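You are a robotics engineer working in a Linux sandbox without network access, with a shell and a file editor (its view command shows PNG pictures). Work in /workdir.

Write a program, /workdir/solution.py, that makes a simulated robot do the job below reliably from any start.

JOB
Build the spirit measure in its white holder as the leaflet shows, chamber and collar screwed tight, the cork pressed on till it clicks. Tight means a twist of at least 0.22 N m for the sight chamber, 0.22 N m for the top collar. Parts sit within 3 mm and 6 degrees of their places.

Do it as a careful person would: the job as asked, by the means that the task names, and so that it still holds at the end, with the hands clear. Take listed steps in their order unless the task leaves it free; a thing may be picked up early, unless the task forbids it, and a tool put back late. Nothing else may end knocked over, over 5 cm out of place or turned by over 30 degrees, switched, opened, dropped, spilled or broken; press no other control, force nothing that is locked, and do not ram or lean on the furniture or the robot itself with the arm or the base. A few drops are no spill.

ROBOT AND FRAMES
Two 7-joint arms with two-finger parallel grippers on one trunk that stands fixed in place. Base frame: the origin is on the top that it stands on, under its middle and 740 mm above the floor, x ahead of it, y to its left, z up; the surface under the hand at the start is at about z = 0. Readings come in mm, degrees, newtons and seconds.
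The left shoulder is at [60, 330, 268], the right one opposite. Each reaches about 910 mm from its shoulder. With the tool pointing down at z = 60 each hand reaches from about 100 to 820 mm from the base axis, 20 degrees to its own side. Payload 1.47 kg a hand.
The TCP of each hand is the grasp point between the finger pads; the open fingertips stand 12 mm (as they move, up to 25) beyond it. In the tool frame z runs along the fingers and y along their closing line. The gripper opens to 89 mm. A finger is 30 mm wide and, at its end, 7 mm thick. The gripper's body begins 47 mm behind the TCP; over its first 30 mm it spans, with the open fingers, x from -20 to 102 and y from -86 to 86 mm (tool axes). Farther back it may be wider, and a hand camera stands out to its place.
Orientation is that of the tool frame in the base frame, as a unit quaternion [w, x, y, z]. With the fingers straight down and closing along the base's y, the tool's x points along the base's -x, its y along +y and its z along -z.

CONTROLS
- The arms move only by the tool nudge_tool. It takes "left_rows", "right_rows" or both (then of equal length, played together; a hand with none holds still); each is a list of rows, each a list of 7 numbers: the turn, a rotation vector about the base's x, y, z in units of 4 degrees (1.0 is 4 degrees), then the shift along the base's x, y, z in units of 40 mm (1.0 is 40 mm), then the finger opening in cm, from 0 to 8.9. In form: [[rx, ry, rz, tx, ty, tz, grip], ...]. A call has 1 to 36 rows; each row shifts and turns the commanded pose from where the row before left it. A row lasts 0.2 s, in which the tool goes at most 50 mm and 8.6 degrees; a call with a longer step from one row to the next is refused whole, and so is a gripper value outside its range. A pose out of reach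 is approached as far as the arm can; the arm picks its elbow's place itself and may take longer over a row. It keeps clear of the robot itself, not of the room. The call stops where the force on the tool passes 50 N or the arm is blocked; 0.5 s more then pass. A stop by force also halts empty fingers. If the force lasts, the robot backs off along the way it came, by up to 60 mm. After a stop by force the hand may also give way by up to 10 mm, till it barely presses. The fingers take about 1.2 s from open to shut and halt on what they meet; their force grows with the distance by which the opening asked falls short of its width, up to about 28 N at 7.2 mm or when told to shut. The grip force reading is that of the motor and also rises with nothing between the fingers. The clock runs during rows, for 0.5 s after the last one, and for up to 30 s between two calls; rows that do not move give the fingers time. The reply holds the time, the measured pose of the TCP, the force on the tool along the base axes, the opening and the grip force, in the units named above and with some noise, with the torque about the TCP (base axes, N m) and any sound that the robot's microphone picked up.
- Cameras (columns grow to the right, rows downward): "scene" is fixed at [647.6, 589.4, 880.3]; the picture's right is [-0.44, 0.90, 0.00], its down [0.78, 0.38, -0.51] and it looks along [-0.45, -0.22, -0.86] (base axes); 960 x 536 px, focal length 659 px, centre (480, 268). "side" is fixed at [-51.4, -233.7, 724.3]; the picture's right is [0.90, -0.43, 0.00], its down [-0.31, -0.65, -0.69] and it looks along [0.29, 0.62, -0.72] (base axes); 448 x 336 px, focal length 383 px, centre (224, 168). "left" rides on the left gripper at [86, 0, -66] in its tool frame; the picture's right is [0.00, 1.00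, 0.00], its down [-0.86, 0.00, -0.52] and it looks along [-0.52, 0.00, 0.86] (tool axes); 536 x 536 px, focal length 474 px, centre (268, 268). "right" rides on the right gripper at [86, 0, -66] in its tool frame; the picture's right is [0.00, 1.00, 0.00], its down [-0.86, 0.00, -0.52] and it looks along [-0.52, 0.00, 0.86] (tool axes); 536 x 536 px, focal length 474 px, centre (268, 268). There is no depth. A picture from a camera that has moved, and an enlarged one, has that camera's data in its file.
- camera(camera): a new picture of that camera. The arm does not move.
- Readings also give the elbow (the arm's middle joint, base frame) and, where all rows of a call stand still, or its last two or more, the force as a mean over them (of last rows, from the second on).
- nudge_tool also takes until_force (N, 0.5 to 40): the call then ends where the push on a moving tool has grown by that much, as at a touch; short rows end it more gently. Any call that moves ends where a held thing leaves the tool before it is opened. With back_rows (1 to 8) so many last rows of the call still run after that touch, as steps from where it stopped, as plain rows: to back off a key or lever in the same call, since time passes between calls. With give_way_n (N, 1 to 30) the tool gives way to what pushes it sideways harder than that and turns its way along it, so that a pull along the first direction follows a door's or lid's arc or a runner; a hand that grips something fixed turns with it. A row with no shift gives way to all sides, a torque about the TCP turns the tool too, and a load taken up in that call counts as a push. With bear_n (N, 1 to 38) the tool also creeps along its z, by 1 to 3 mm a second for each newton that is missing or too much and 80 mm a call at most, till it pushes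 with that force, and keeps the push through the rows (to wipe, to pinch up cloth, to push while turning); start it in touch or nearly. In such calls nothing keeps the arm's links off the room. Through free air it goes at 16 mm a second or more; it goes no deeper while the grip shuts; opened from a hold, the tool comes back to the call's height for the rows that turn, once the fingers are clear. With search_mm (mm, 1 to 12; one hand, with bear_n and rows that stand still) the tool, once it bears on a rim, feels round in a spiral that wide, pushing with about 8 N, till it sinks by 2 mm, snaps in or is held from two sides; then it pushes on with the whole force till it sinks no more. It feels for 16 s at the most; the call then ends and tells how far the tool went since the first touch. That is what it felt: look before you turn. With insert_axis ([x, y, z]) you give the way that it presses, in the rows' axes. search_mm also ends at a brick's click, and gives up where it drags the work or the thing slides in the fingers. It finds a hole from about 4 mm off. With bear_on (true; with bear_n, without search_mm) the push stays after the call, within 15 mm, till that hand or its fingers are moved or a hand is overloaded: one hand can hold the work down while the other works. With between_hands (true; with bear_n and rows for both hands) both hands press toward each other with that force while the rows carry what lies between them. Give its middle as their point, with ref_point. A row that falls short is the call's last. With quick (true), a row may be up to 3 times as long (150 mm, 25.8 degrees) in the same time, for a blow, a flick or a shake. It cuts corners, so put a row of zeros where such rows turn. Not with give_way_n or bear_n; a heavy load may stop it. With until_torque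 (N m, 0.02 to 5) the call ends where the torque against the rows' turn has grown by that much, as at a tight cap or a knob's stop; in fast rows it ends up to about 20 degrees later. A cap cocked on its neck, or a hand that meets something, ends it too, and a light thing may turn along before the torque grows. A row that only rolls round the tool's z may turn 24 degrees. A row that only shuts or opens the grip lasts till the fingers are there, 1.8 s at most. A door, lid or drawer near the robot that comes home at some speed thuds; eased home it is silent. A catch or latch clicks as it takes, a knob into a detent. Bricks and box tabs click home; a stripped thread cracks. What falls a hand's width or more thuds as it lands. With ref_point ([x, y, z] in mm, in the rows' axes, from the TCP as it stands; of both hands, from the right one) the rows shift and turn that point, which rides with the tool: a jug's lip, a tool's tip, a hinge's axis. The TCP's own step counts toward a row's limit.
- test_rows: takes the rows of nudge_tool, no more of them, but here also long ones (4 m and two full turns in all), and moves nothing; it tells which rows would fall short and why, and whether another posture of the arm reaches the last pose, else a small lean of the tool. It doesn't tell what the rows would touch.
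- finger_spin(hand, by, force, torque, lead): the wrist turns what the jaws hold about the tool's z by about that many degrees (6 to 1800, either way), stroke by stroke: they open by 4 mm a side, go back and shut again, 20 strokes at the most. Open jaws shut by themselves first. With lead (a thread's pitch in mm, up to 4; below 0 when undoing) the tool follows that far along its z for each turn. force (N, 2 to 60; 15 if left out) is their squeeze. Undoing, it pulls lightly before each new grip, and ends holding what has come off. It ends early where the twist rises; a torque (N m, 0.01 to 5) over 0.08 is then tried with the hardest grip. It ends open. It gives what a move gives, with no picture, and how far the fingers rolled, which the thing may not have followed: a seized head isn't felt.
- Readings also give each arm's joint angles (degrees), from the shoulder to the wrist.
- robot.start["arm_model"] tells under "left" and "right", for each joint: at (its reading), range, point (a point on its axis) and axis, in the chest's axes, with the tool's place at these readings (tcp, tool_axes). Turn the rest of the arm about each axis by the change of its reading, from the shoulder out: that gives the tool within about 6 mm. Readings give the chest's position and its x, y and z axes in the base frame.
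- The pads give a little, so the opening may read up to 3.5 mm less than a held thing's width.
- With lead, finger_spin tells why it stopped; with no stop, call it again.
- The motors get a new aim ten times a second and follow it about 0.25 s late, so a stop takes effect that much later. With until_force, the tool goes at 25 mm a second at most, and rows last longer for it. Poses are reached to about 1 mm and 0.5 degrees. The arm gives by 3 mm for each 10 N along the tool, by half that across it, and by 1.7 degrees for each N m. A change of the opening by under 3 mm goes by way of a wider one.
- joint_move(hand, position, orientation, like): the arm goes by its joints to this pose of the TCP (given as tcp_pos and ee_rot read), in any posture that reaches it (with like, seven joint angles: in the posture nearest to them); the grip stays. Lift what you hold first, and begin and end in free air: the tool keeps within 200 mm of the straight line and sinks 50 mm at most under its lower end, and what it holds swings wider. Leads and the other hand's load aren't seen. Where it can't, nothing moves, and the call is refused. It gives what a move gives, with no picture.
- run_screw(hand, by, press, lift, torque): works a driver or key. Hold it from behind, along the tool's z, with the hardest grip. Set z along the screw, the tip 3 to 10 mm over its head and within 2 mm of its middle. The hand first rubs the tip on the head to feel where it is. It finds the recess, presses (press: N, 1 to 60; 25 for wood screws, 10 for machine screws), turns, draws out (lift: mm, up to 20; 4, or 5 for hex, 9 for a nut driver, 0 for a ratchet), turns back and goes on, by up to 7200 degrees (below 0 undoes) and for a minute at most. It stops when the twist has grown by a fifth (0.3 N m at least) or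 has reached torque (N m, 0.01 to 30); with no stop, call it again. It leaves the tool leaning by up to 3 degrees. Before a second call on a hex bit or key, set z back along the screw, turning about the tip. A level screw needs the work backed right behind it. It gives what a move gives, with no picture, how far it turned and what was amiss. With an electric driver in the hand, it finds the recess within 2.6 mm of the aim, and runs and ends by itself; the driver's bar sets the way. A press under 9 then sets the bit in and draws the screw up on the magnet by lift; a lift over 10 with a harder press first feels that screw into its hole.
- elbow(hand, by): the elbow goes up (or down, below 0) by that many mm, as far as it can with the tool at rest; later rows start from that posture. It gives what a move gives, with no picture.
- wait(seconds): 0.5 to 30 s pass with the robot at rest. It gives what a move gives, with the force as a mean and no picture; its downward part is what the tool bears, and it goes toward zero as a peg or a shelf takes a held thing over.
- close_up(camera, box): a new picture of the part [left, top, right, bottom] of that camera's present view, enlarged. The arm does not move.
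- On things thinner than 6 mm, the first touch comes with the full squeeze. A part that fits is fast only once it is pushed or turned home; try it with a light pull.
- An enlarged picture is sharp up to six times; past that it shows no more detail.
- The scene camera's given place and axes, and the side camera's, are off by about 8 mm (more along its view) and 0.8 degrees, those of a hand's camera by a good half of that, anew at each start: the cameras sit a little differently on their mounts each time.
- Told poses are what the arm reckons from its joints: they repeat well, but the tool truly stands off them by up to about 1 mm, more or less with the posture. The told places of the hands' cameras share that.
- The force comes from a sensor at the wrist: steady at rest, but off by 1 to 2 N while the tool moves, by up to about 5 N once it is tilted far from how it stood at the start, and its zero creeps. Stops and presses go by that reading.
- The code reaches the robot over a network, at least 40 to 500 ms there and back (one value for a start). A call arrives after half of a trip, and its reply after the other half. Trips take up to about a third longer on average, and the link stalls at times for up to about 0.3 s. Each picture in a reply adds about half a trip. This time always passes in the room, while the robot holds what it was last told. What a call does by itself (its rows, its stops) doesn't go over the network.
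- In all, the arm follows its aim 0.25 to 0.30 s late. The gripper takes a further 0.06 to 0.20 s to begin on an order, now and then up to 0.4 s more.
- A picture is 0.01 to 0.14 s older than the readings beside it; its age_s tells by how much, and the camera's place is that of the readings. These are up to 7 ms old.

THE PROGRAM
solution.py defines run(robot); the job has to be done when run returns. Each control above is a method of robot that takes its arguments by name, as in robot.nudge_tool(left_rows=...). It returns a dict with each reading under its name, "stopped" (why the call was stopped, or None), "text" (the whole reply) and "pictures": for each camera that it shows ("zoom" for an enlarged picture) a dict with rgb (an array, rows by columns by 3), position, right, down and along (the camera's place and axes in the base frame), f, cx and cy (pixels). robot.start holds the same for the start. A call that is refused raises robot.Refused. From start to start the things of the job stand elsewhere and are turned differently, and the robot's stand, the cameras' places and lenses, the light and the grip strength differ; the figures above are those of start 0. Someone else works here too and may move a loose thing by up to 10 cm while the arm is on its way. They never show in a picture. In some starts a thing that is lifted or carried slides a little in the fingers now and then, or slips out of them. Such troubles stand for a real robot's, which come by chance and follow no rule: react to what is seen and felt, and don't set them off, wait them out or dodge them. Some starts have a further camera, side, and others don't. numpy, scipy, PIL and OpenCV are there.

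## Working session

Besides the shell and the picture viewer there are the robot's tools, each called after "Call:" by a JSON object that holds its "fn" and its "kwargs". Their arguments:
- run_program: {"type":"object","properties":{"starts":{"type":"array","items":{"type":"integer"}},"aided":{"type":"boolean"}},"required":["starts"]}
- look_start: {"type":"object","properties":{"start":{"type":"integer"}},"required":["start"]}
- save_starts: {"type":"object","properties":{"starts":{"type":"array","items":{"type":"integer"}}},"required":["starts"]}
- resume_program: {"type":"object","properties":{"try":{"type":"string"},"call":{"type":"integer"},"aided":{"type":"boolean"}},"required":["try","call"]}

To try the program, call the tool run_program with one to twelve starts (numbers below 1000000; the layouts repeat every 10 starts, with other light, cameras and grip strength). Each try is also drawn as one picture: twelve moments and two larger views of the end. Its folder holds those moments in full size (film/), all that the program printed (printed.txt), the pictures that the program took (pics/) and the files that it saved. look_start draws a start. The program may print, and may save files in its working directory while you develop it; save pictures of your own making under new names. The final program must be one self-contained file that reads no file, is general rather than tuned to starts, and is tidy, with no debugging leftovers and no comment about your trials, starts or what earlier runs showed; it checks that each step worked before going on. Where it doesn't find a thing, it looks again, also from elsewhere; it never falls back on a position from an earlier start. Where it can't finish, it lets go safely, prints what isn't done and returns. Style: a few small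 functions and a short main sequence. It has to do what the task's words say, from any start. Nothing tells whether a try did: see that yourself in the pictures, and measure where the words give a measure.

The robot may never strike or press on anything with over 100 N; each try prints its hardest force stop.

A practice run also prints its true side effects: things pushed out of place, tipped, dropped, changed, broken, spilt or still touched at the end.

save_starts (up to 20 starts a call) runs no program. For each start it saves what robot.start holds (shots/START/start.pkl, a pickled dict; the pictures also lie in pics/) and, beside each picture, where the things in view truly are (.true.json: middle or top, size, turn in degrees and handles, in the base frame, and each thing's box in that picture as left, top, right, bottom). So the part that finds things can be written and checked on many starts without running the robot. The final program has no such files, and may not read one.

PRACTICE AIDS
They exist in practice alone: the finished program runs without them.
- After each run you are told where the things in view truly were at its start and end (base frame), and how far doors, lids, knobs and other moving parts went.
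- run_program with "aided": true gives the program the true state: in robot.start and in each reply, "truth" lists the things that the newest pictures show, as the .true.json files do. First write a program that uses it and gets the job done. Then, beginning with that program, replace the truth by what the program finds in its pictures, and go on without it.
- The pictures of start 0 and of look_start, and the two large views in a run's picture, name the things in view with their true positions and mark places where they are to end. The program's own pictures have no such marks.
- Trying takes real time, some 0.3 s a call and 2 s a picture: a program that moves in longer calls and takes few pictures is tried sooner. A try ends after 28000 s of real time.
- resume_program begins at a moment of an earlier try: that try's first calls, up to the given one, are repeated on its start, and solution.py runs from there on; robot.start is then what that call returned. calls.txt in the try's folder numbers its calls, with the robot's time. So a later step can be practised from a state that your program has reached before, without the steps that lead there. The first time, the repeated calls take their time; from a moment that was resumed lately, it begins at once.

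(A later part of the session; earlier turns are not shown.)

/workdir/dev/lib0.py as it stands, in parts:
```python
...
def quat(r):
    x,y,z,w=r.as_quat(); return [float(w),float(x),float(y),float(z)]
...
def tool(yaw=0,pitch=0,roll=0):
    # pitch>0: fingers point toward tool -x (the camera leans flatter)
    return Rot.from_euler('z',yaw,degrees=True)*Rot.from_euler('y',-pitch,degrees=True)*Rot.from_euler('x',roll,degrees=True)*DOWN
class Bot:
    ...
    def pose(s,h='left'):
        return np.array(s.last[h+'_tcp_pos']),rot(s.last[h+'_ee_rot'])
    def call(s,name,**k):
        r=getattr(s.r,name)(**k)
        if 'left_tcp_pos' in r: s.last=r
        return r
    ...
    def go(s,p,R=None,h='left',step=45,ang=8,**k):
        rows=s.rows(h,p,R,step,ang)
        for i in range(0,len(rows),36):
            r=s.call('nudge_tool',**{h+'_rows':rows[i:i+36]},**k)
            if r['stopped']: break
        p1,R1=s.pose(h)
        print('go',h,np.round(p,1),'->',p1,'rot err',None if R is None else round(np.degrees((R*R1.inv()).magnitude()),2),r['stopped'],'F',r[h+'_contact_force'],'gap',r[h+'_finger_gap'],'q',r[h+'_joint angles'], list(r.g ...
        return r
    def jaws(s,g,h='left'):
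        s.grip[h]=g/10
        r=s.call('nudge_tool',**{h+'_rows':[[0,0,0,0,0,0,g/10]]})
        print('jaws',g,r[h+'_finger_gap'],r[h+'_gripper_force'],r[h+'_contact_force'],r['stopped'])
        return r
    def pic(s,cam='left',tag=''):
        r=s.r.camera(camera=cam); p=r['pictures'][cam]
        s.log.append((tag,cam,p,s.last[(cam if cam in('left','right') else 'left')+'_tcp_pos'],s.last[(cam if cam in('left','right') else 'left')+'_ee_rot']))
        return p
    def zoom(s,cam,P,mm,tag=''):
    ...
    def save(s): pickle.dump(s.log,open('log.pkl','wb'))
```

```bash
cd /workdir; cat > dev/kin.py <<'EOF'
def turn(axis, deg):
    """Rotation matrices about a coordinate axis (0, 1 or 2) for an array of angles."""
    a = np.radians(np.asarray(deg, float))
    i, j = (axis + 1) % 3, (axis + 2) % 3
    M = np.zeros(a.shape + (3, 3))
    M[..., axis, axis] = 1
    M[..., i, i] = M[..., j, j] = np.cos(a)
    M[..., j, i] = np.sin(a)
    M[..., i, j] = -np.sin(a)
    return M

def unit(v):
    return v / np.maximum(np.linalg.norm(v, axis=-1, keepdims=True), 1e-9)

def wrap(deg):
    return (deg + 180) % 360 - 180

class Arm:
    def __init__(s, start, hand):
        m = start['arm_model'][hand]
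        s.range = np.array(m['range'])
        R, t = np.eye(3), np.array(start['chest position'], float)
        pts, axes = [], []
        for p, a, at in zip(np.array(m['point']), unit(np.array(m['axis'])), m['at']):
            pts.append(R @ p + t); axes.append(R @ a)
            Q = Rot.from_rotvec(-a * at, degrees=True).as_matrix()
            R, t = R @ Q, t + R @ (p - Q @ p)
        s.shoulder = pts[1]
        s.upper, s.fore, s.hand = pts[3] - pts[1], pts[5] - pts[3], R @ m['tcp'] + t - pts[5]
        s.tool0 = np.round(R @ np.array(m['tool_axes']).T)
        s.sign = np.round(np.sum(axes, axis=1))

    def frames(s, q):
        q = np.asarray(q, float) * s.sign
        Rs, R = [], np.eye(3)
        for i in range(7):
            R = R @ turn(2 - i % 2, q[..., i]); Rs.append(R)
        elbow = s.shoulder + Rs[2] @ s.upper
        wrist = elbow + Rs[3] @ s.fore
        return Rs, elbow, wrist, wrist + Rs[5] @ s.hand, R @ s.tool0

    def postures(s, p, R, step=5):
        q7 = np.arange(-170., 171, step)
        R6 = R @ s.tool0.T @ turn(2, -q7)
        d = p - R6 @ s.hand - s.shoulder
        D, d = np.linalg.norm(d, axis=1), unit(d)
        a, b = np.linalg.norm(s.upper), np.linalg.norm(s.fore)
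        lean = lambda v: np.degrees(np.arctan2(v[..., 0], v[..., 2]))
        out = []
        with np.errstate(invalid='ignore'):
            q4 = np.degrees(np.arccos((D * D - a * a - b * b) / (2 * a * b))) + lean(s.upper) - lean(s.fore)
            g = np.radians(q4 - lean(s.upper + turn(1, q4) @ s.fore))
            n = R6[:, :, 1]
            dn = np.sum(d * n, 1)
            e1 = unit(n - dn[:, None] * d)
            c = -dn / np.tan(g) / np.sqrt(1 - dn * dn)
            for side in (1, -1):
                e = c[:, None] * e1 + (side * np.sqrt(1 - c * c))[:, None] * np.cross(d, e1)
                R4 = np.stack([e, np.cross(d, e), d], -1) @ turn(1, np.degrees(g))
                R3, W = R4 @ turn(1, -q4), R4.transpose(0, 2, 1) @ R6
                q5, q6 = np.arctan2(-W[:, 0, 1], W[:, 1, 1]), np.arctan2(-W[:, 2, 0], W[:, 2, 2])
                for k in (1, -1):
                    q1, q3 = np.arctan2(k * R3[:, 1, 2], k * R3[:, 0, 2]), np.arctan2(k * R3[:, 2, 1], -k * R3[:, 2, 0])
                    q2 = k * np.arccos(R3[:, 2, 2])
                    out.append(np.c_[np.degrees(np.c_[q1, q2, q3]), q4, np.degrees(np.c_[q5, q6]), q7] * s.sign)
            q = np.vstack(out)
            return q[np.all((q > s.range[:, 0]) & (q < s.range[:, 1]), 1)]
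EOF
cat > /tmp/k.py <<'EOF'
import pickle,re,numpy as np,time
from scipy.spatial.transform import Rotation as Rot
exec(open('dev/kin.py').read())
np.set_printoptions(precision=1,suppress=True,linewidth=200)
d=pickle.load(open('shots/1/start.pkl','rb'))
for h in ('left','right'):
    A=Arm(d,h); print(A.shoulder,A.upper,A.fore,A.hand,A.tool0,A.sign)
    Rs,e,w,p,R=A.frames(d[h+'_joint angles']); print(e,p,d[h+'_tcp_pos'],R)
    t=time.time(); q=A.postures(p,R); print(len(q),time.time()-t)
    _,_,_,pp,RR=A.frames(q); print(abs(pp-p).max(),abs(RR-R).max())
    print(q[np.argmin(abs(q-d[h+'_joint angles']).sum(1))],d[h+'_joint angles'])
A=Arm(d,'left')
R=turn(2,180)@turn(1,180)
q=A.postures(np.array([190,330,25.]),R,15); _,e,w,_,_=A.frames(q)
print(np.c_[q,e,w])
EOF
python3 /tmp/k.py
```

```text
[ 60.  330.1 268. ] [ 52.5  -0.  293. ] [-77.5   0.1 342.5] [-76.    0.  246.8] [[-1. -0.  0.]
 [ 0. -1.  0.]
 [ 0.  0.  1.]] [-1.  1. -1.  1. -1.  1. -1.]
[ 58.3 307.6 564.8] [ 67.9 730.8 265.8] [67.6, 730.3, 265.8] [[-1.  0.  0.]
 [ 0.  1. -0.]
 [-0. -0. -1.]]
85 0.0007150173187255859
0.057460451928960765 1.0076303940537157e-15
[-93.9 -14.5   4.6 125.8   1.3  68.7  90. ] [-87.8, -14.5, -1.0, 125.8, -0.2, 68.7, 91.3]
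[  60.  -329.9  268. ] [ 52.5  -0.  293. ] [-77.5   0.1 342.5] [-76.   -0.  246.8] [[-1.  0.  0.]
 [-0. -1.  0.]
 [ 0.  0.  1.]] [1. 1. 1. 1. 1. 1. 1.]
[ 163.9 -228.2  527.7] [454.6  82.4 247.8] [455.0, 81.9, 247.5] [[-1. -0. -0.]
 [-0.  1. -0.]
 [ 0. -0. -1.]]
58 0.0005009174346923828
0.02689028922739567 9.90960785651751e-16
[  50.5   19.1   -5.1   89.1    1.8   71.9 -135. ] [43.0, 19.1, 3.9, 89.1, -1.3, 71.9, -133.0]
[[ 159.4    8.1 -162.9  167.2 -173.3  -20.6  170.    73.4  318.6  565.1  264.8  343.3  271.8]
 [ 135.4   10.4 -144.2  168.  -163.2  -21.3  155.    73.9  300.6  563.9  258.9  362.2  271.8]
 [ 119.6   14.  -133.4  169.3 -152.9  -22.7  140.    75.4  279.9  561.   248.2  378.9  271.8]
 [ 108.4   19.1 -126.9  171.2 -142.3  -25.3  125.    78.9  254.1  555.2  233.6  392.3  271.8]
 [  99.3   26.3 -121.5  173.7 -131.   -30.1  110.    87.3  218.8  542.7  216.   401.5  271.8]
 [  90.3   38.4 -114.5  176.7 -118.2  -39.9   95.   107.   164.8  511.1  196.6  405.7  271.8]
 [  80.1   71.7  -99.   180.1  -99.   -71.7   80.   158.5   67.5  367.7  176.8  404.8  271.8]
 [ -83.7   54.3  106.6  178.9  107.4  -54.6  -85.   135.2  552.2  451.4  183.4  254.3  271.7]
 [ -93.3   33.4  117.3  175.6  122.8  -35.6 -100.    98.4  473.8  525.8  203.2  255.2  271.7]
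 [-102.2   23.5  123.3  172.8  134.9  -28.1 -115.    83.7  427.8  548.2  222.1  261.2  271.8]
 [-111.8   17.2  128.9  170.5  145.9  -24.3 -130.    77.4  396.5  557.6  238.9  271.8  271.8]
 [-124.2   12.7  136.4  168.8  156.4  -22.2 -145.    74.7  372.8  562.2  252.3  286.5  271.8]
 [-142.3    9.4  149.5  167.6  166.6  -21.  -160.    73.7  353.2  564.5  261.4  304.1  271.8]
 [ -20.6   -8.1   17.1  167.2 -173.3  -20.6  170.    73.4  318.6  565.1  264.8  343.3  271.8]
 [ -44.6  -10.4   35.8  168.  -163.2  -21.3  155.    73.9  300.6  563.9  258.9  362.2  271.8]
 [ -60.4  -14.    46.6  169.3 -152.9  -22.7  140.    75.4  279.9  561.   248.2  378.9  271.8]
 [ -71.6  -19.1   53.1  171.2 -142.3  -25.3  125.    78.9  254.1  555.2  233.6  392.3  271.8]
 [ -80.7  -26.3   58.5  173.7 -131.   -30.1  110.    87.3  218.8  542.7  216.   401.5  271.8]
 [ -89.7  -38.4   65.5  176.7 -118.2  -39.9   95.   107.   164.8  511.1  196.6  405.7  271.8]
 [ -99.9  -71.7   81.   180.1  -99.   -71.7   80.   158.5   67.5  367.7  176.8  404.8  271.8]
 [  96.3  -54.3  -73.4  178.9  107.4  -54.6  -85.   135.2  552.2  451.4  183.4  254.3  271.7]
 [  86.7  -33.4  -62.7  175.6  122.8  -35.6 -100.    98.4  473.8  525.8  203.2  255.2  271.7]
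 [  77.8  -23.5  -56.7  172.8  134.9  -28.1 -115.    83.7  427.8  548.2  222.1  261.2  271.8]
 [  68.2  -17.2  -51.1  170.5  145.9  -24.3 -130.    77.4  396.5  557.6  238.9  271.8  271.8]
 [  55.8  -12.7  -43.6  168.8  156.4  -22.2 -145.    74.7  372.8  562.2  252.3  286.5  271.8]
 [  37.7   -9.4  -30.5  167.6  166.6  -21.  -160.    73.7  353.2  564.5  261.4  304.1  271.8]]
```

```bash
cd /workdir; cat > dev/e3.py <<'EOF'
def run(robot):
    b=Bot(robot); A=Arm(robot.start,'left'); rng=np.random.default_rng(int(robot.start['left_tcp_pos'][2]*10))
    b.call('joint_move',hand='right',position=[300,-450,380],orientation=quat(tool(0)))
    b.grip['left']=4.5
    b.go([-100,600,300],tool(0))
    S=[]
    while len(S)<260:
        az=np.radians(rng.uniform(150,200)); r=rng.uniform(95,230); z=rng.choice([rng.uniform(10,50),rng.uniform(10,200)])
        p=np.array([60+r*np.cos(az),330+r*np.sin(az),z])
        if p[0]>-75 and z<45: p[2]=z=rng.uniform(25,45)
        R=tool(rng.uniform(-180,180),rng.choice([0,rng.uniform(-45,45)])).as_matrix()
        q=A.postures(p,R)
        if not len(q): continue
        _,e,w,_,_=A.frames(q); q=q[(e[:,2]>330)&(np.abs(q[:,0])<165)&(q[:,3]<179)]
        if not len(q): continue
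        S.append((p,R,q[rng.integers(len(q))]))
    out=[]; cur=np.array(b.last['left_joint angles'])
    while S:
        i=np.argmin([np.abs(s[2]-cur).sum() for s in S]); p,R,q=S.pop(i)
        try:
            r=b.call('joint_move',hand='left',position=list(map(float,p)),orientation=quat(Rot.from_matrix(R)),like=list(map(float,q)))
            cur=np.array(r['left_joint angles']); out.append((p,R,q,cur,r['stopped']))
            print(np.round(q),np.abs(cur-q).max().round(1),r['stopped'])
        except robot.Refused as e:
            out.append((p,R,q,None,str(e))); print(np.round(q),'REF',e)
    pickle.dump(out,open('post.pkl','wb'))
EOF
cat dev/lib0.py dev/kin.py dev/e3.py > solution.py
```

```text
(no output)
```

Call:
{"fn": "run_program", "kwargs": {"starts": [9], "aided": true}}

```text
start 9: the program ran to its end; ended at 240 s after 262 calls; force stops 1, the hardest at 58 N; side effects: none; picture: runs/005_start9/film.png
truly, at the start (base frame, mm): valve body middle [158.0, 483.0, 30.0], turned 83.0 degrees; valve spring middle [340.0, 266.0, 13.0], turned -83.0 degrees; plunger middle [374.0, 675.0, 25.0], turned 167.0 degrees; chamber seal middle [262.0, 585.0, 21.0], turned 13.0 degrees; chamber seal middle [281.0, 507.0, 21.0], turned 13.0 degrees; size ring middle [322.0, 204.0, 6.0], turned 96.0 degrees; sight chamber middle [434.0, 415.0, 34.0], turned 73.0 degrees; top collar middle [233.0, 225.0, 27.0], turned 135.0 degrees; bottle cork middle [428.0, 323.0, 13.0], turned 81.0 degrees; shaker mat middle [255.0, 35.0, 3.0], turned -90.0 degrees; small shaker middle [250.0, -153.0, 68.0], turned -90.0 degrees; shaker leaflet middle [559.0, -180.0, 133.0], turned -90.0 degrees; linen organiser middle [152.0, 910.0, 18.0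], turned -180.0 degrees; measure leaflet middle [589.0, 321.0, 133.0], turned -94.0 degrees; divider middle [380.0, 745.0, 34.0], turned 180.0 degrees
truly, at the end (base frame, mm): valve body middle [158.0, 483.0, 30.0], turned 83.0 degrees; valve spring middle [340.0, 266.0, 13.0], turned -83.0 degrees; plunger middle [374.0, 675.0, 25.0], turned 167.0 degrees; chamber seal middle [262.0, 585.0, 21.0], turned 13.0 degrees; chamber seal middle [281.0, 507.0, 21.0], turned 13.0 degrees; size ring middle [322.0, 204.0, 6.0], turned 96.0 degrees; sight chamber middle [434.0, 415.0, 34.0], turned 73.0 degrees; top collar middle [233.0, 225.0, 27.0], turned 135.0 degrees; bottle cork middle [428.0, 323.0, 13.0], turned 81.0 degrees; grip block middle [335.0, -380.0, 61.0], turned -90.0 degrees; mixing ball middle [335.0, -458.0, 26.0], turned 0.0 degrees; shaker tray middle [285.0, -380.0, 7.0], turned -90.0 degrees; neck seal middle [335.0, -302.0, 9.0], turned 0.0 degrees; drying board middle [310.0, 555.0, 16.0], turned -77.0 degrees; shaker mat middle [255.0, 35.0, 3.0], turned -90.0 degrees; small shaker middle [250.0, -153.0, 68.0], turned -90.0 degrees
11.  34. 142. 179. 166. -23. -55.] REF it found no way there; nothing moved
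[ 19.  16. 156. 168. 166. -27. -60.] REF it found no way there; nothing moved
[ 72.  24. 136. 156. 156. -44. -55.] REF it found no way there; nothing moved
[ 33.  33. 116. 174. 169. -18. -70.] REF it found no way there; nothing moved
[ 87.  40. 104. 168. 127. -43. -85.] REF it found no way there; nothing moved
[ 50. -71.  68. 168.  58. 118. -10.] REF it found no way there; nothing moved
[113.  50. 112. 178. 114. -51. -55.] REF it found no way there; nothing moved
[ -52.   57.  171.  171.   18.   95. -140.] REF it found no way there; nothing moved
[ 44.  52. 157. 163. 161. -68. -45.] REF it found no way there; nothing moved
[164. -86.  32. 175.  32.  91.   5.] REF it found no way there; nothing moved
[ 44.  11. 157. 168. 169. -23. -75.] REF it found no way there; nothing moved
[ 43.  42. 157. 170. 157. -51. -85.] REF it found no way there; nothing moved
[  67.   21.  129.  170.  167.  -29. -105.] REF it found no way there; nothing moved
[119. -20. 127. 156. 170. -35. -35.] REF it found no way there; nothing moved
[116.  64. 110. 178. 110. -65. -75.] REF it found no way there; nothing moved
[ 52.  52. 162. 177. 137. -52. -90.] REF it found no way there; nothing moved
[ 157.  -29.    4.  179.   22.   56. -160.] REF it found no way there; nothing moved
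[  44.   19.  134.  170.  153.  -31. -155.] REF it found no way there; nothing moved
[  67.   57.  128.  164.  -36.  103. -165.] REF it found no way there; nothing moved
[127. -82.  43. 164.  42.  94. -60.] REF it found no way there; nothing moved
[ 104.   70.  103.  165.  108.  -74. -105.] REF it found no way there; nothing moved
[120.  85. 147. 170. 148. -93.  30.] REF it found no way there; nothing moved
[ 83.  84. 129. 165. 134. -90. -50.] REF it found no way there; nothing moved
[  26.    9.  168.  165.  158.  -17. -130.] REF it found no way there; nothing moved
[102. -87.  28. 170.  45.  97. -95.] REF it found no way there; nothing moved
[ 59.  57. 147. 165. 150. -70. -95.] REF it found no way there; nothing moved
[  98.   68.  112.  149.  -33.  118. -140.] REF it found no way there; nothing moved
[  40.    9.  147.  165.  167.  -23. -170.] REF it found no way there; nothing moved
[  80.   17.  139.  169.  154.  -27. -160.] REF it found no way there; nothing moved
[  89.   53.  122.  176.  124.  -54. -160.] REF it found no way there; nothing moved
[ 154.  -69.   30.  168.   28.   80. -160.] REF it found no way there; nothing moved
```

```bash
cd /workdir; cut -c1-260 runs/005_start9/printed.txt | head -50; grep REF runs/005_start9/printed.txt | sed 's/.*REF//' | sed 's/[0-9.]\+/N/g' | sort | uniq -c
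```

```text
go left [-100  600  300] -> [-100.3  599.2  300. ] rot err 0.26 None F [0.3, -0.3, 0.2] gap 44.8 q [-95.7, -35.1, -19.2, 134.6, -11.0, 79.0, 70.6] []
[-150.  -60.  -26.  162.  -23.   77.   20.] 1.4 None
[-150.  -67.  -26.  169.  -15.   66.  -40.] 1.8 None
[-127.  -69.  -57.  177.  -56.   70.  -10.] 1.1 None
[-142.  -53.  -64.  178.  -64.   52.   30.] 0.3 None
[-129.  -26.  -64.  167.  -22.   55.   30.] 0.5 None
[-116.  -13.  -68.  165.  -32.   60.   -0.] 0.3 None
[-70. -39. -97. 155. -33.  66.  40.] 2.9 None
[-161.  -28.  -46.  177.  -23.   41.   40.] 0.7 None
[-137.  -27.  -22.  177.  -20.   30.  -75.] 2.3 None
[-121.  -33.  -88.  177.  -10.   27. -115.] 0.2 None
[-158.  -36.  -73.  175.  -30.   48. -125.] 0.4 None
[-134.  -44.  -37.  164.  -24.   86. -170.] 2.9 None
[-125.  -40.  -32.  163.  155.  -54. -160.] REF it found no way there; nothing moved
[-129.  -78.  -39.  168.  -38.   87.  170.] 2.4 None
[-77.  34. -94. 152.  34.  81. 160.] 1.8 None
[   1.   42. -100.  178.   21.   56.  125.] REF it found no way there; nothing moved
[  -7.   66. -146.  168.   32.   76.  120.] 2.3 None
[ -19.   73. -174.  174.    6.   79.   45.] 20.4 None
[   8.   56. -164.  171.    2.   84.  -30.] 3.0 None
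[ -35.   65. -165.  167.   29.   84. -115.] 0.2 None
[-51.  66. -97. 153.  28.  80. -75.] 2.5 None
[ -59.   44. -117.  148.   24.   90.  -35.] 0.9 None
[-108.   74. -115.  170.   62.  121.   -0.] 2.9 None
[-36.  59. -99. 173.  77.  60.  95.] 0.8 None
[ -25.    9. -115.  163.  160.  -19.  100.] 1.3 None
[ -40.   -7. -120.  155.  163.  -22.   75.] 2.8 None
[ -58.   -4. -135.  155.  172.  -22.   35.] 6.5 None
[ -59.  -15. -100.  152.  149.  -29.  -20.] 2.1 None
[ -54.  -14. -107.  154.  147.  -26.  -65.] 6.1 None
[ -63.  -18. -100.  156.  137.  -27.  -85.] 3.5 None
[-89. -28. -94. 160. 121. -33. -70.] 1.5 None
[-101.  -32.  -70.  167.  137.  -36.  -75.] REF it found no way there; nothing moved
[-100.  -35.  -70.  169.  150.  -30.  -70.] REF it found no way there; nothing moved
[-95. -51. -83. 167. 115. -35. -20.] 0.6 None
[-85. -51. -64. 179. 117. -51. -25.] REF it found no way there; nothing moved
[-71. -39. -87. 164. 111. -43.   5.] 1.4 None
[-48. -48. -80. 165. 115. -56.  30.] 2.8 None
[-80. -36. -73. 152. 134. -51.  45.] 1.1 None
[-97. -37. -53. 158. 143. -53.  30.] 0.5 None
[-105.  -46.  -34.  164.  152.  -60.   25.] REF it found no way there; nothing moved
[-122.  -29.  -58.  154.  146.  -48.   55.] 1.7 None
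[-98. -16. -77. 155. 144. -30.  65.] 1.1 None
[-98. -11. -64. 159. 158. -28.  45.] 2.4 None
[-99. -11. -53. 162. 160. -26.  70.] 2.0 None
[-99.  -5. -73. 162. 166. -21.  75.] 2.2 None
[-98.  -8. -66. 154. 165. -30. 130.] 1.1 None
[-87.  -7. -77. 160. 161. -23. 170.] 2.2 None
[-93. -15. -91. 158. 145. -27. 155.] 1.5 None
[-114.  -12.  -43.  165.  160.  -25.  155.] 0.8 None
    165  it found no way there; nothing moved
```

```bash
cd /workdir; cat > /tmp/k.py <<'EOF'
import pickle,re,numpy as np,time
from scipy.spatial.transform import Rotation as Rot
exec(open('dev/kin.py').read())
np.set_printoptions(precision=0,suppress=True,linewidth=200)
d=pickle.load(open('shots/9/start.pkl','rb')); A=Arm(d,'left')
D=pickle.load(open('runs/005_start9/post.pkl','rb'))
cur=None
for i,(p,R,q,c,st) in enumerate(D[:260]):
    Rs,e,w,pp,RR=A.frames(q)
    r=lambda x:np.hypot(x[0]-60,x[1]-330)
    jump=np.abs(q-cur).max() if cur is not None else 0
    if c is not None or jump<100:
      print(i,q,'r %3d z %3d'%(r(p),p[2]),'cam r %3d'%r(p+R@[86,0,-66]),'flange r %3d'%r(p-150*R[:,2]),'w7 r %3d'%r(p-247*R[:,2]),'wrist r %3d'%r(w),'jump %3d'%jump,'REF' if c is None else 'ok %d'%np.abs(c-q).max(), st if c is not None and st else '')
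    if c is not None: cur=c
EOF
python3 /tmp/k.py
```

```text
0 [-150.  -60.  -26.  162.  -23.   77.   20.] r 217 z 199 cam r 303 flange r 217 w7 r 217 wrist r 150 jump   0 ok 1 
1 [-150.  -67.  -26.  169.  -15.   66.  -40.] r 227 z 193 cam r 276 flange r 205 w7 r 193 wrist r 126 jump  60 ok 1 
2 [-127.  -69.  -57.  177.  -56.   70.  -10.] r 193 z  78 cam r 258 flange r 193 w7 r 193 wrist r 142 jump  39 ok 1 
3 [-142.  -53.  -64.  178.  -64.   52.   30.] r 209 z  46 cam r 292 flange r 203 w7 r 200 wrist r 149 jump  40 ok 0 
4 [-129.  -26.  -64.  167.  -22.   55.   30.] r 168 z  37 cam r 270 flange r 230 w7 r 271 wrist r 207 jump  42 ok 0 
5 [-116.  -13.  -68.  165.  -32.   60.   -0.] r 151 z  26 cam r 240 flange r 222 w7 r 273 wrist r 218 jump  30 ok 0 
6 [-70. -39. -97. 155. -33.  66.  40.] r 175 z  24 cam r 279 flange r 261 w7 r 317 wrist r 265 jump  46 ok 2 
7 [-161.  -28.  -46.  177.  -23.   41.   40.] r 166 z  22 cam r 255 flange r 200 w7 r 223 wrist r 153 jump  91 ok 0 
8 [-137.  -27.  -22.  177.  -20.   30.  -75.] r 225 z  43 cam r 244 flange r 225 w7 r 225 wrist r 152 jump 115 ok 2 
9 [-121.  -33.  -88.  177.  -10.   27. -115.] r 198 z  13 cam r 206 flange r 201 w7 r 223 wrist r 150 jump  64 ok 0 
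10 [-158.  -36.  -73.  175.  -30.   48. -125.] r 148 z  21 cam r 128 flange r 193 w7 r 228 wrist r 164 jump  37 ok 0 
11 [-134.  -44.  -37.  164.  -24.   86. -170.] r 139 z 129 cam r 100 flange r 207 w7 r 252 wrist r 193 jump  45 ok 2 
13 [-129.  -78.  -39.  168.  -38.   87.  170.] r 191 z 167 cam r 148 flange r 191 w7 r 191 wrist r 139 jump 338 ok 2 
14 [-77.  34. -94. 152.  34.  81. 160.] r 176 z  68 cam r 154 flange r 268 w7 r 329 wrist r 282 jump 109 ok 1 
15 [   1.   42. -100.  178.   21.   56.  125.] r 129 z  42 cam r 131 flange r 158 w7 r 206 wrist r 146 jump  78 REF 
16 [  -7.   66. -146.  168.   32.   76.  120.] r 203 z 161 cam r 137 flange r 203 w7 r 203 wrist r 141 jump  71 ok 2 
17 [ -19.   73. -174.  174.    6.   79.   45.] r 163 z 165 cam r 227 flange r 163 w7 r 163 wrist r  88 jump  72 ok 20 
18 [   8.   56. -164.  171.    2.   84.  -30.] r 118 z 140 cam r 211 flange r 169 w7 r 204 wrist r 135 jump  57 ok 2 
19 [ -35.   65. -165.  167.   29.   84. -115.] r 189 z 189 cam r 212 flange r 185 w7 r 188 wrist r 117 jump  82 ok 0 
20 [-51.  66. -97. 153.  28.  80. -75.] r 207 z 118 cam r 274 flange r 271 w7 r 324 wrist r 276 jump  68 ok 2 
21 [ -59.   44. -117.  148.   24.   90.  -35.] r 195 z 152 cam r 302 flange r 275 w7 r 328 wrist r 275 jump  38 ok 0 
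22 [-108.   74. -115.  170.   62.  121.   -0.] r 163 z 103 cam r 178 flange r 175 w7 r 210 wrist r 179 jump  49 ok 2 
23 [-36.  59. -99. 173.  77.  60.  95.] r 217 z  24 cam r 157 flange r 217 w7 r 217 wrist r 175 jump  93 ok 0 
24 [ -25.    9. -115.  163.  160.  -19.  100.] r 183 z  34 cam r 147 flange r 163 w7 r 154 wrist r 224 jump  83 ok 1 
25 [ -40.   -7. -120.  155.  163.  -22.   75.] r 197 z  20 cam r 161 flange r 197 w7 r 197 wrist r 269 jump  23 ok 2 
26 [ -58.   -4. -135.  155.  172.  -22.   35.] r 193 z  22 cam r 120 flange r 193 w7 r 193 wrist r 268 jump  41 ok 6 
27 [ -59.  -15. -100.  152.  149.  -29.  -20.] r 220 z  36 cam r 189 flange r 220 w7 r 220 wrist r 284 jump  58 ok 2 
28 [ -54.  -14. -107.  154.  147.  -26.  -65.] r 212 z  21 cam r 249 flange r 212 w7 r 212 wrist r 274 jump  47 ok 6 
29 [ -63.  -18. -100.  156.  137.  -27.  -85.] r 208 z  16 cam r 278 flange r 208 w7 r 208 wrist r 261 jump  26 ok 3 
30 [-89. -28. -94. 160. 121. -33. -70.] r 207 z  12 cam r 278 flange r 207 w7 r 207 wrist r 243 jump  25 ok 1 
31 [-101.  -32.  -70.  167.  137.  -36.  -75.] r 137 z  38 cam r 206 flange r 149 w7 r 157 wrist r 206 jump  22 REF 
32 [-100.  -35.  -70.  169.  150.  -30.  -70.] r 120 z  38 cam r 145 flange r 122 w7 r 132 wrist r 193 jump  30 REF 
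33 [-95. -51. -83. 167. 115. -35. -20.] r 185 z  15 cam r 183 flange r 177 w7 r 179 wrist r 207 jump  48 ok 0 
34 [-85. -51. -64. 179. 117. -51. -25.] r 121 z  37 cam r 175 flange r 121 w7 r 121 wrist r 144 jump  18 REF 
35 [-71. -39. -87. 164. 111. -43.   5.] r 195 z  17 cam r 193 flange r 195 w7 r 195 wrist r 220 jump  25 ok 1 
36 [-48. -48. -80. 165. 115. -56.  30.] r 178 z  43 cam r 145 flange r 185 w7 r 189 wrist r 216 jump  26 ok 2 
37 [-80. -36. -73. 152. 134. -51.  45.] r 227 z  92 cam r 144 flange r 227 w7 r 227 wrist r 276 jump  30 ok 1 
38 [-97. -37. -53. 158. 143. -53.  30.] r 178 z 116 cam r 103 flange r 178 w7 r 178 wrist r 233 jump  20 ok 0 
39 [-105.  -46.  -34.  164.  152.  -60.   25.] r 127 z 141 cam r  61 flange r 127 w7 r 127 wrist r 185 jump  18 REF 
40 [-122.  -29.  -58.  154.  146.  -48.   55.] r 198 z 107 cam r 114 flange r 198 w7 r 198 wrist r 257 jump  24 ok 1 
41 [-98. -16. -77. 155. 144. -30.  65.] r 218 z  49 cam r 136 flange r 210 w7 r 204 wrist r 263 jump  22 ok 1 
42 [-98. -11. -64. 159. 158. -28.  45.] r 178 z  44 cam r  98 flange r 178 w7 r 178 wrist r 247 jump  20 ok 2 
43 [-99. -11. -53. 162. 160. -26.  70.] r 160 z  37 cam r 113 flange r 160 w7 r 160 wrist r 230 jump  22 ok 1 
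44 [-99.  -5. -73. 162. 166. -21.  75.] r 161 z  20 cam r 132 flange r 161 w7 r 161 wrist r 234 jump  18 ok 2 
45 [-98.  -8. -66. 154. 165. -30. 130.] r 198 z  56 cam r 242 flange r 198 w7 r 198 wrist r 271 jump  56 ok 1 
46 [-87.  -7. -77. 160. 161. -23. 170.] r 170 z  25 cam r 245 flange r 170 w7 r 170 wrist r 241 jump  40 ok 2 
47 [-93. -15. -91. 158. 145. -27. 155.] r 195 z  26 cam r 239 flange r 195 w7 r 195 wrist r 255 jump  17 ok 1 
48 [-114.  -12.  -43.  165.  160.  -25.  155.] r 144 z  35 cam r 207 flange r 144 w7 r 144 wrist r 214 jump  48 ok 0 
49 [-126.  -12.  -11.  170.  165.  -22.   90.] r 123 z  29 cam r 111 flange r 119 w7 r 117 wrist r 189 jump  65 REF 
50 [-153.  -20.  -19.  167.  156.  -31.   75.] r 159 z  67 cam r  97 flange r 145 w7 r 136 wrist r 203 jump  80 ok 2 
51 [-163.  -24.  -12.  152.  174.  -51.   45.] r 172 z 153 cam r 113 flange r 172 w7 r 172 wrist r 247 jump  32 ok 5 
52 [-149.  -69.  -33.  167.  155.  -44.  -10.] r 191 z 173 cam r 112 flange r 124 w7 r  99 wrist r 138 jump  58 ok 3 
53 [-139.  -22.  -41.  169.  152.  -31.  -65.] r 130 z  48 cam r 176 flange r 130 w7 r 130 wrist r 193 jump  58 REF 
54 [-109.  -38.  -59.  156.  139.  -53.  -20.] r 195 z 111 cam r 191 flange r 195 w7 r 194 wrist r 245 jump  38 ok 1 
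55 [-122.  -27.  -74.  160.  155.  -23.  -45.] r 204 z  45 cam r 172 flange r 184 w7 r 176 wrist r 242 jump  29 ok 5 
56 [-50.  12. -81. 165. 159. -24. -45.] r 152 z  36 cam r 179 flange r 141 w7 r 146 wrist r 214 jump  70 REF 
57 [-103.   18.  -30.  141.  168.  -45.  -30.] r 193 z  62 cam r 176 flange r 233 w7 r 265 wrist r 334 jump  46 ok 0 
58 [-143.  -10.  -13.  162.  175.  -28. -120.] r 154 z  53 cam r 217 flange r 154 w7 r 154 wrist r 230 jump  90 ok 10 
59 [-116.  -63.  -19.  173.  145.  -62. -110.] r 146 z 153 cam r 207 flange r 100 w7 r  70 wrist r 121 jump  51 REF 
60 [ -97.  -36.  -58.  177.  126.  -38. -120.] r 121 z  32 cam r 205 flange r 121 w7 r 121 wrist r 156 jump  44 REF 
61 [ -72.  -11. -104.  155.  155.  -25. -120.] r 201 z  25 cam r 280 flange r 201 w7 r 201 wrist r 269 jump  82 ok 8 
62 [ -66.   -9. -126.  155.  160.  -21. -130.] r 199 z  12 cam r 279 flange r 199 w7 r 199 wrist r 269 jump  27 ok 6 
63 [ -77.  -43.  -52.  149.  144.  -65. -125.] r 201 z 171 cam r 287 flange r 201 w7 r 201 wrist r 254 jump  68 ok 1 
64 [-92. -48. -51. 149. 143. -71. -95.] r 198 z 189 cam r 277 flange r 198 w7 r 198 wrist r 248 jump  31 ok 1 
65 [-97. -67. -53. 177. 128. -69. -95.] r 115 z  86 cam r 201 flange r 115 w7 r 115 wrist r 140 jump  28 REF 
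66 [-76. -38. -54. 161. 129. -50. -95.] r 211 z 101 cam r 285 flange r 191 w7 r 178 wrist r 221 jump  20 ok 0 
67 [-60. -59. -52. 150. 137. -80. -80.] r 199 z 195 cam r 276 flange r 199 w7 r 199 wrist r 237 jump  29 ok 0 
68 [ -70.  -72.  -40.  173.  141.  -78. -105.] r 103 z 134 cam r 188 flange r 103 w7 r 103 wrist r 132 jump  25 REF 
69 [ -20.  -44. -114.  157.  130.  -63. -140.] r 102 z  40 cam r 180 flange r 166 w7 r 217 wrist r 247 jump  62 REF 
70 [ -64.  -43. -109.  127.  146.  -75.   35.] r 228 z 112 cam r 187 flange r 302 w7 r 350 wrist r 401 jump 114 ok 0 
71 [ -47.  -69. -102.  139.  123.  -76.   65.] r 199 z  27 cam r 152 flange r 267 w7 r 311 wrist r 346 jump  30 ok 2 
72 [-100.  -49. -101.  154.  143.  -53.   70.] r 105 z  44 cam r  78 flange r 173 w7 r 221 wrist r 270 jump  53 REF 
73 [-76. -39. -77. 168. 133. -39. 105.] r 122 z  31 cam r  99 flange r 142 w7 r 156 wrist r 200 jump  41 REF 
74 [-88. -80. -41. 176. 139. -83.  90.] r  99 z 126 cam r  15 flange r  99 w7 r  99 wrist r 119 jump  62 REF 
75 [-28.  25. -73. 167. 148. -29. 145.] r 196 z  82 cam r 146 flange r 147 w7 r 147 wrist r 203 jump  90 ok 0 
76 [  24.   19. -108.  170.  164.  -39.  140.] r 124 z  89 cam r 110 flange r 104 w7 r 125 wrist r 192 jump  51 REF 
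77 [-47.  44. -62. 154. 175. -19. 115.] r 227 z  33 cam r 187 flange r 188 w7 r 189 wrist r 261 jump  29 ok 1 
78 [  -4.   24. -153.  175.  174.  -16.   55.] r 148 z  39 cam r  71 flange r 112 w7 r  90 wrist r 164 jump  91 REF 
91 [ -93.   55.  -81.  151. -127.  -57.  100.] r 162 z  24 cam r 260 flange r 213 w7 r 246 wrist r 287 jump 300 ok 0 
92 [ -99.   46.  -86.  158. -143.  -50.  105.] r 106 z  49 cam r 196 flange r 162 w7 r 203 wrist r 254 jump  16 REF 
93 [ -96.   49.  -77.  139. -166.  -55.  110.] r 190 z 100 cam r 242 flange r 237 w7 r 283 wrist r 346 jump  38 ok 4 
94 [ -81.   49. -127.  155. -155.  -68.  100.] r 126 z 166 cam r 213 flange r 159 w7 r 182 wrist r 234 jump  47 ok 1 
95 [ -79.   72. -141.  168. -143.  -82.  115.] r 114 z 159 cam r 197 flange r 114 w7 r 114 wrist r 143 jump  22 REF 
96 [ -77.   22. -129.  171. -143.  -28.  100.] r 130 z  32 cam r 210 flange r 130 w7 r 130 wrist r 184 jump  40 ok 1 
97 [ -94.   24. -121.  166. -141.  -33.  105.] r 154 z  46 cam r 237 flange r 154 w7 r 154 wrist r 208 jump  16 ok 0 
98 [-100.   33. -119.  173. -128.  -37.   85.] r 137 z  36 cam r 219 flange r 137 w7 r 137 wrist r 175 jump  19 ok 1 
99 [ -75.   35. -111.  163. -129.  -44.   35.] r 182 z  60 cam r 215 flange r 182 w7 r 182 wrist r 225 jump  48 ok 0 
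100 [ -48.   41. -107.  167. -119.  -25.   -0.] r 215 z  31 cam r 171 flange r 186 w7 r 174 wrist r 204 jump  34 ok 0 
101 [-102.   46.  -96.  162. -112.  -50.   -5.] r 203 z  32 cam r 198 flange r 203 w7 r 203 wrist r 230 jump  53 ok 1 
102 [ -99.   21.  -99.  156. -141.  -34.   10.] r 207 z  47 cam r 178 flange r 207 w7 r 207 wrist r 263 jump  27 ok 1 
103 [-100.    8.  -98.  160. -165.  -10.   10.] r 219 z  13 cam r 134 flange r 189 w7 r 170 wrist r 241 jump  25 ok 5 
104 [-118.   16.  -72.  153. -143.  -27.   -5.] r 219 z  19 cam r 162 flange r 219 w7 r 219 wrist r 278 jump  29 ok 1 
105 [-145.   26.  -44.  149. -139.  -43.  -15.] r 168 z  13 cam r 141 flange r 211 w7 r 242 wrist r 293 jump  27 ok 3 
106 [-105.   26. -106.  168. -123.  -30.  -35.] r 176 z  20 cam r 116 flange r 170 w7 r 167 wrist r 203 jump  59 ok 1 
107 [ -49.   11. -118.  163. -155.  -24.  -55.] r 158 z  29 cam r  84 flange r 158 w7 r 158 wrist r 225 jump  56 REF 
108 [ -64.   37. -120.  173. -127.  -41. -105.] r 137 z  42 cam r  77 flange r 137 w7 r 137 wrist r 174 jump  71 REF 
109 [ -31.   16. -115.  167. -170.  -26.  -70.] r 108 z  32 cam r 114 flange r 119 w7 r 130 wrist r 204 jump  73 REF 
110 [ -99.   62. -108.  176. -109.  -63.   45.] r 140 z  40 cam r 211 flange r 140 w7 r 140 wrist r 157 jump  78 ok 2 
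111 [-112.   61. -133.  174. -118.  -83.   40.] r 192 z 146 cam r 237 flange r 143 w7 r 118 wrist r 150 jump  24 ok 2 
112 [ -84.   80. -136.  170. -136.  -87.   10.] r 125 z 149 cam r 166 flange r 125 w7 r 125 wrist r 143 jump  31 REF 
113 [ -87.   78. -134.  163. -135.  -89.   10.] r 148 z 170 cam r 182 flange r 148 w7 r 148 wrist r 167 jump  31 ok 3 
114 [ -81.   77. -110.  156. -113.  -86.   70.] r 226 z 109 cam r 305 flange r 226 w7 r 226 wrist r 247 jump  56 ok 3 
115 [-144.   74.  -77.  152. -123.  -83.  115.] r 108 z  39 cam r 211 flange r 196 w7 r 254 wrist r 275 jump  63 REF 
116 [ -59.   63. -131.  162. -129.  -67.  140.] r 197 z 143 cam r 263 flange r 174 w7 r 160 wrist r 191 jump  68 ok 0 
117 [ -71.   48. -123.  175. -127.  -51.  155.] r 129 z  59 cam r 193 flange r 129 w7 r 129 wrist r 162 jump  16 REF 
118 [ -34.   53. -152.  170. -151.  -55.  155.] r 125 z 127 cam r 198 flange r 107 w7 r  96 wrist r 152 jump  25 REF 
119 [ -57.   28. -144.  174. -149.  -33.  145.] r 106 z  48 cam r 190 flange r 106 w7 r 106 wrist r 165 jump  34 REF 
120 [ -64.   28. -146.  175. -151.  -33.  125.] r 102 z  48 cam r 188 flange r 102 w7 r 102 wrist r 163 jump  34 REF 
121 [ -73.   15. -121.  161. -153.  -29.  135.] r 168 z  45 cam r 253 flange r 168 w7 r 168 wrist r 233 jump  48 ok 5 
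122 [ -68.   17. -107.  163. -164.  -33.  130.] r 109 z  44 cam r 195 flange r 136 w7 r 155 wrist r 225 jump  15 REF 
123 [ -60.   19. -112.  161. -145.  -31.   75.] r 177 z  45 cam r 234 flange r 177 w7 r 177 wrist r 236 jump  54 ok 4 
124 [ -18.   46. -113.  162. -162.  -27.   55.] r 220 z 102 cam r 162 flange r 169 w7 r 156 wrist r 222 jump  42 ok 4 
125 [ -26.   31. -151.  163. -160.  -46.   85.] r 138 z 109 cam r 193 flange r 138 w7 r 138 wrist r 206 jump  36 ok 4 
126 [ -11.   18. -161.  165. -169.  -32.   35.] r 136 z  65 cam r 106 flange r 136 w7 r 136 wrist r 210 jump  45 ok 5 
127 [ -58.   35. -143.  157. -155.  -55.    5.] r 162 z 146 cam r 116 flange r 162 w7 r 162 wrist r 226 jump  41 ok 1 
128 [ -52.   29. -157.  152. -167.  -55.  -60.] r 168 z 168 cam r 115 flange r 168 w7 r 168 wrist r 240 jump  63 ok 1 
129 [ -53.   24. -124.  151. -153.  -47. -110.] r 208 z 116 cam r 202 flange r 208 w7 r 208 wrist r 273 jump  48 ok 0 
130 [ -73.  -24. -126.  157. -164.  -25. -135.] r 176 z  27 cam r 178 flange r 170 w7 r 184 wrist r 252 jump  47 ok 1 
131 [ -77.    7.  -87.  160. -160.  -21. -155.] r 171 z  16 cam r 234 flange r 171 w7 r 171 wrist r 241 jump  38 ok 2 
132 [ -79.   16. -111.  168. -140.  -23. -155.] r 148 z  16 cam r 183 flange r 148 w7 r 148 wrist r 201 jump  27 REF 
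133 [ -73.   58. -128.  157. -136.  -73. -135.] r 177 z 158 cam r 162 flange r 177 w7 r 177 wrist r 216 jump  51 ok 4 
134 [ -73.   66. -119.  147. -136.  -85.  -90.] r 197 z 180 cam r 130 flange r 219 w7 r 234 wrist r 266 jump  41 ok 0 
135 [ -69.   68. -141.  173. -142.  -73.  -55.] r 103 z 130 cam r  44 flange r 103 w7 r 103 wrist r 138 jump  34 REF 
136 [ -91.   81. -139.  164. -140.  -93. -155.] r 135 z 184 cam r 120 flange r 135 w7 r 135 wrist r 150 jump  65 ok 7 
137 [ -16.   57. -156.  163. -170.  -49. -155.] r 165 z 179 cam r 210 flange r 115 w7 r  92 wrist r 153 jump  68 ok 2 
138 [  -9.   16. -172.  172. -175.  -24. -150.] r 104 z  34 cam r 180 flange r 104 w7 r 104 wrist r 180 jump  40 REF 
141 [-158.    7.  -27.  154. -154.  -21. -105.] r 214 z  14 cam r 194 flange r 208 w7 r 204 wrist r 271 jump 144 ok 50 stopped (left hand): the force on the tool passed its limit at 58 N (the readings are from after the stop); the commanded pose is now the measured one
142 [-120.   18.  -64.  157. -159.  -38.  150.] r 107 z  32 cam r 211 flange r 159 w7 r 192 wrist r 257 jump 271 ok 5 
143 [ -54.   23. -153.  174. -158.  -28.  170.] r  99 z  41 cam r 181 flange r  99 w7 r  99 wrist r 167 jump  83 REF 
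```

View /workdir/runs/005_start9/film.png

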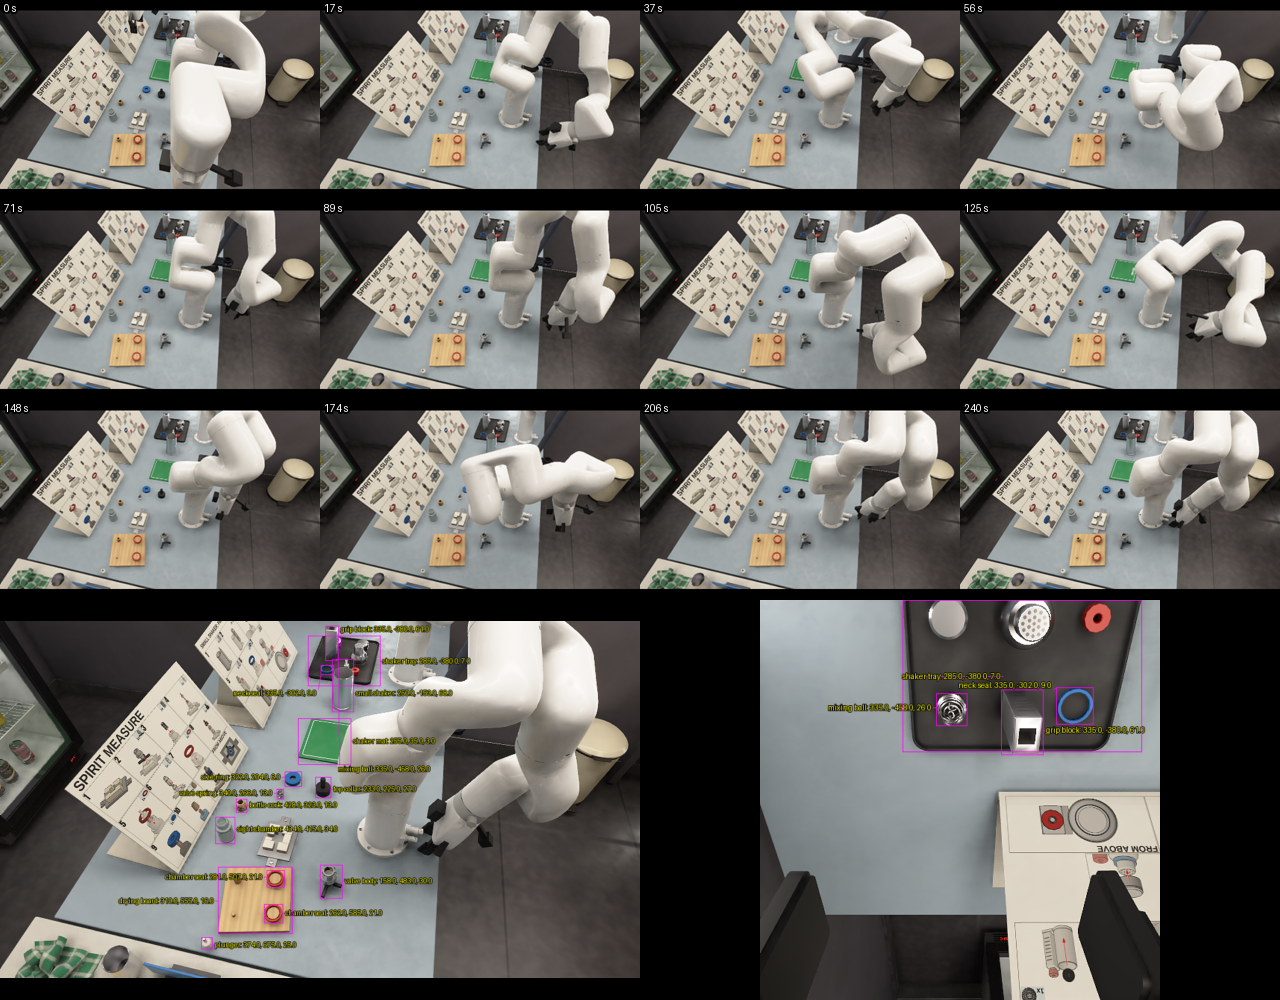

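```bash
cd /workdir; cat >> dev/kin.py <<'EOF'

    def clearance(s, q):
        Rs, elbow, wrist, p, R = s.frames(q)
        spots = np.array([[0, 0, 0], [0, 55, -60], [0, -55, -60], [86, 0, -66], [0, 0, -110], [0, 0, -170], [0, 0, -247]])
        P = np.concatenate([p[:, None] + spots @ R.transpose(0, 2, 1), wrist[:, None]], 1) - s.shoulder
        need = np.array([100, 80, 80, 98, 130, 130, 130, 145])
        column = np.linalg.norm(P * [1, 1, 0] + np.maximum(P, 0) * [0, 0, 1], axis=2)
        bulge = np.linalg.norm(P + 80 * Rs[0][:, None, :, 1], axis=2) + 10
        return (np.minimum(column, bulge) - need).min(1)

    def strain(s, q):
        room = np.minimum(q - s.range[:, 0], s.range[:, 1] - q)
        elbow = s.frames(q)[1]
        return ((np.maximum(0, 1 - room / [25, 25, 25, 15, 20, 20, 15]) ** 2).sum(1) * 4 + np.maximum(0, 1 - s.clearance(q) / 30) ** 2 * 3
                + np.maximum(0, 1 - np.abs(q[:, 5]) / 20) ** 2 * 4 + np.maximum(0, (520 - elbow[:, 2]) / 100) ** 2)

def jmove(b, A, h, p, R, also=None):
    R = R.as_matrix() if hasattr(R,'as_matrix') else R
    q = A.postures(np.asarray(p, float), R); cur = np.array(b.last[h + '_joint angles'])
    c = A.strain(q) + np.abs(q - cur).sum(1) / 300
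    if also is not None:
        q2 = A.postures(np.asarray(also, float), R)
        c = c + (A.strain(q2)[None] + np.abs(q[:, None] - q2[None]).sum(2) / 30).min(1)
    q = q[np.argmin(c)]
    n = int(np.ceil(np.abs(q - cur).max() / 70))
    for k in range(1, n + 1):
        qk = cur + (q - cur) * k / n; _, _, _, pk, Rk = A.frames(qk)
        try:
            r = b.call('joint_move', hand=h, position=list(map(float, pk)), orientation=quat(Rot.from_matrix(Rk)), like=list(map(float, qk)))
            print('jm', h, np.round(pk), np.round(qk), r[h + '_joint angles'], r['stopped'], 'cost', round(c.min(), 1))
        except b.r.Refused as e:
            print('jm refused', np.round(qk), e)
EOF
cat > dev/e4.py <<'EOF'
def run(robot):
    b=Bot(robot); A=Arm(robot.start,'left'); B=Arm(robot.start,'right')
    T={t['name']:np.array(t['centre']) for t in robot.start['truth']}
    # right camera looks along +y, level
    Rr=tool(90,59); cam=np.array([330,60,230.]); 
    jmove(b,B,'right',cam-Rr.apply([86,0,-66]),Rr)
    S=np.array([330,330,230.])
    jmove(b,A,'left',S,tool(0))
    for yaw in (0,-90):
        jmove(b,A,'left',S,tool(yaw))
        for g in (89,45,0) if yaw==-90 else (89,):
            b.jaws(g); b.zoom('right',S+[0,0,60],260,'grip%d_%d'%(yaw,g))
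    b.zoom('right',S,60,'tips')
    jmove(b,A,'left',S,tool(0)); b.zoom('right',S,60,'tips')
    b.pic('left','shut')
    for name,z,w in (('valve spring',20,15),('plunger',44,6),('chamber seal',30,39),('size ring',15,44),('bottle cork',22,22),('top collar',48,12),('sight chamber',62,29),('valve body',55,29)):
        P=np.array([*T[name][:2],z]); R=tool(0 if name!='valve body' else 60)
        b.jaws(w+25)
        jmove(b,A,'left',P+[0,0,120],R,also=P)
        b.go(P+[0,0,30],R); b.go(P,R,step=10)
        for d in ((1,2,3,5,8) if name in('chamber seal','valve spring') else (8,)):
            b.jaws(w+4); b.jaws(max(0,w-d))
            if name=='chamber seal': b.zoom('left',P-[0,0,9],70,name+' squeeze %d'%d)
        if name=='chamber seal': b.jaws(w+4); b.jaws(w-2)
        b.go(P+[0,0,120],R,step=20)
        b.zoom('left',b.pose()[0]-[0,0,z/2],80,name+' hand')
        jmove(b,A,'left',S,tool(0))
        b.zoom('right',S-[0,0,z/2-3],80,name+' side')
        jmove(b,A,'left',S+[0,40,0],tool(-90,65))
        b.zoom('right',S+[0,20,-8],70,name+' under')
        jmove(b,A,'left',P+[0,0,120],R,also=P)
        b.go(P+[0,0,10],R); b.go(P,R,step=3); b.jaws(w+20); b.go(P+[0,0,120],R)
    b.save()
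EOF
cat dev/lib0.py dev/kin.py dev/e4.py > solution.py
```

```text
(no output)
```

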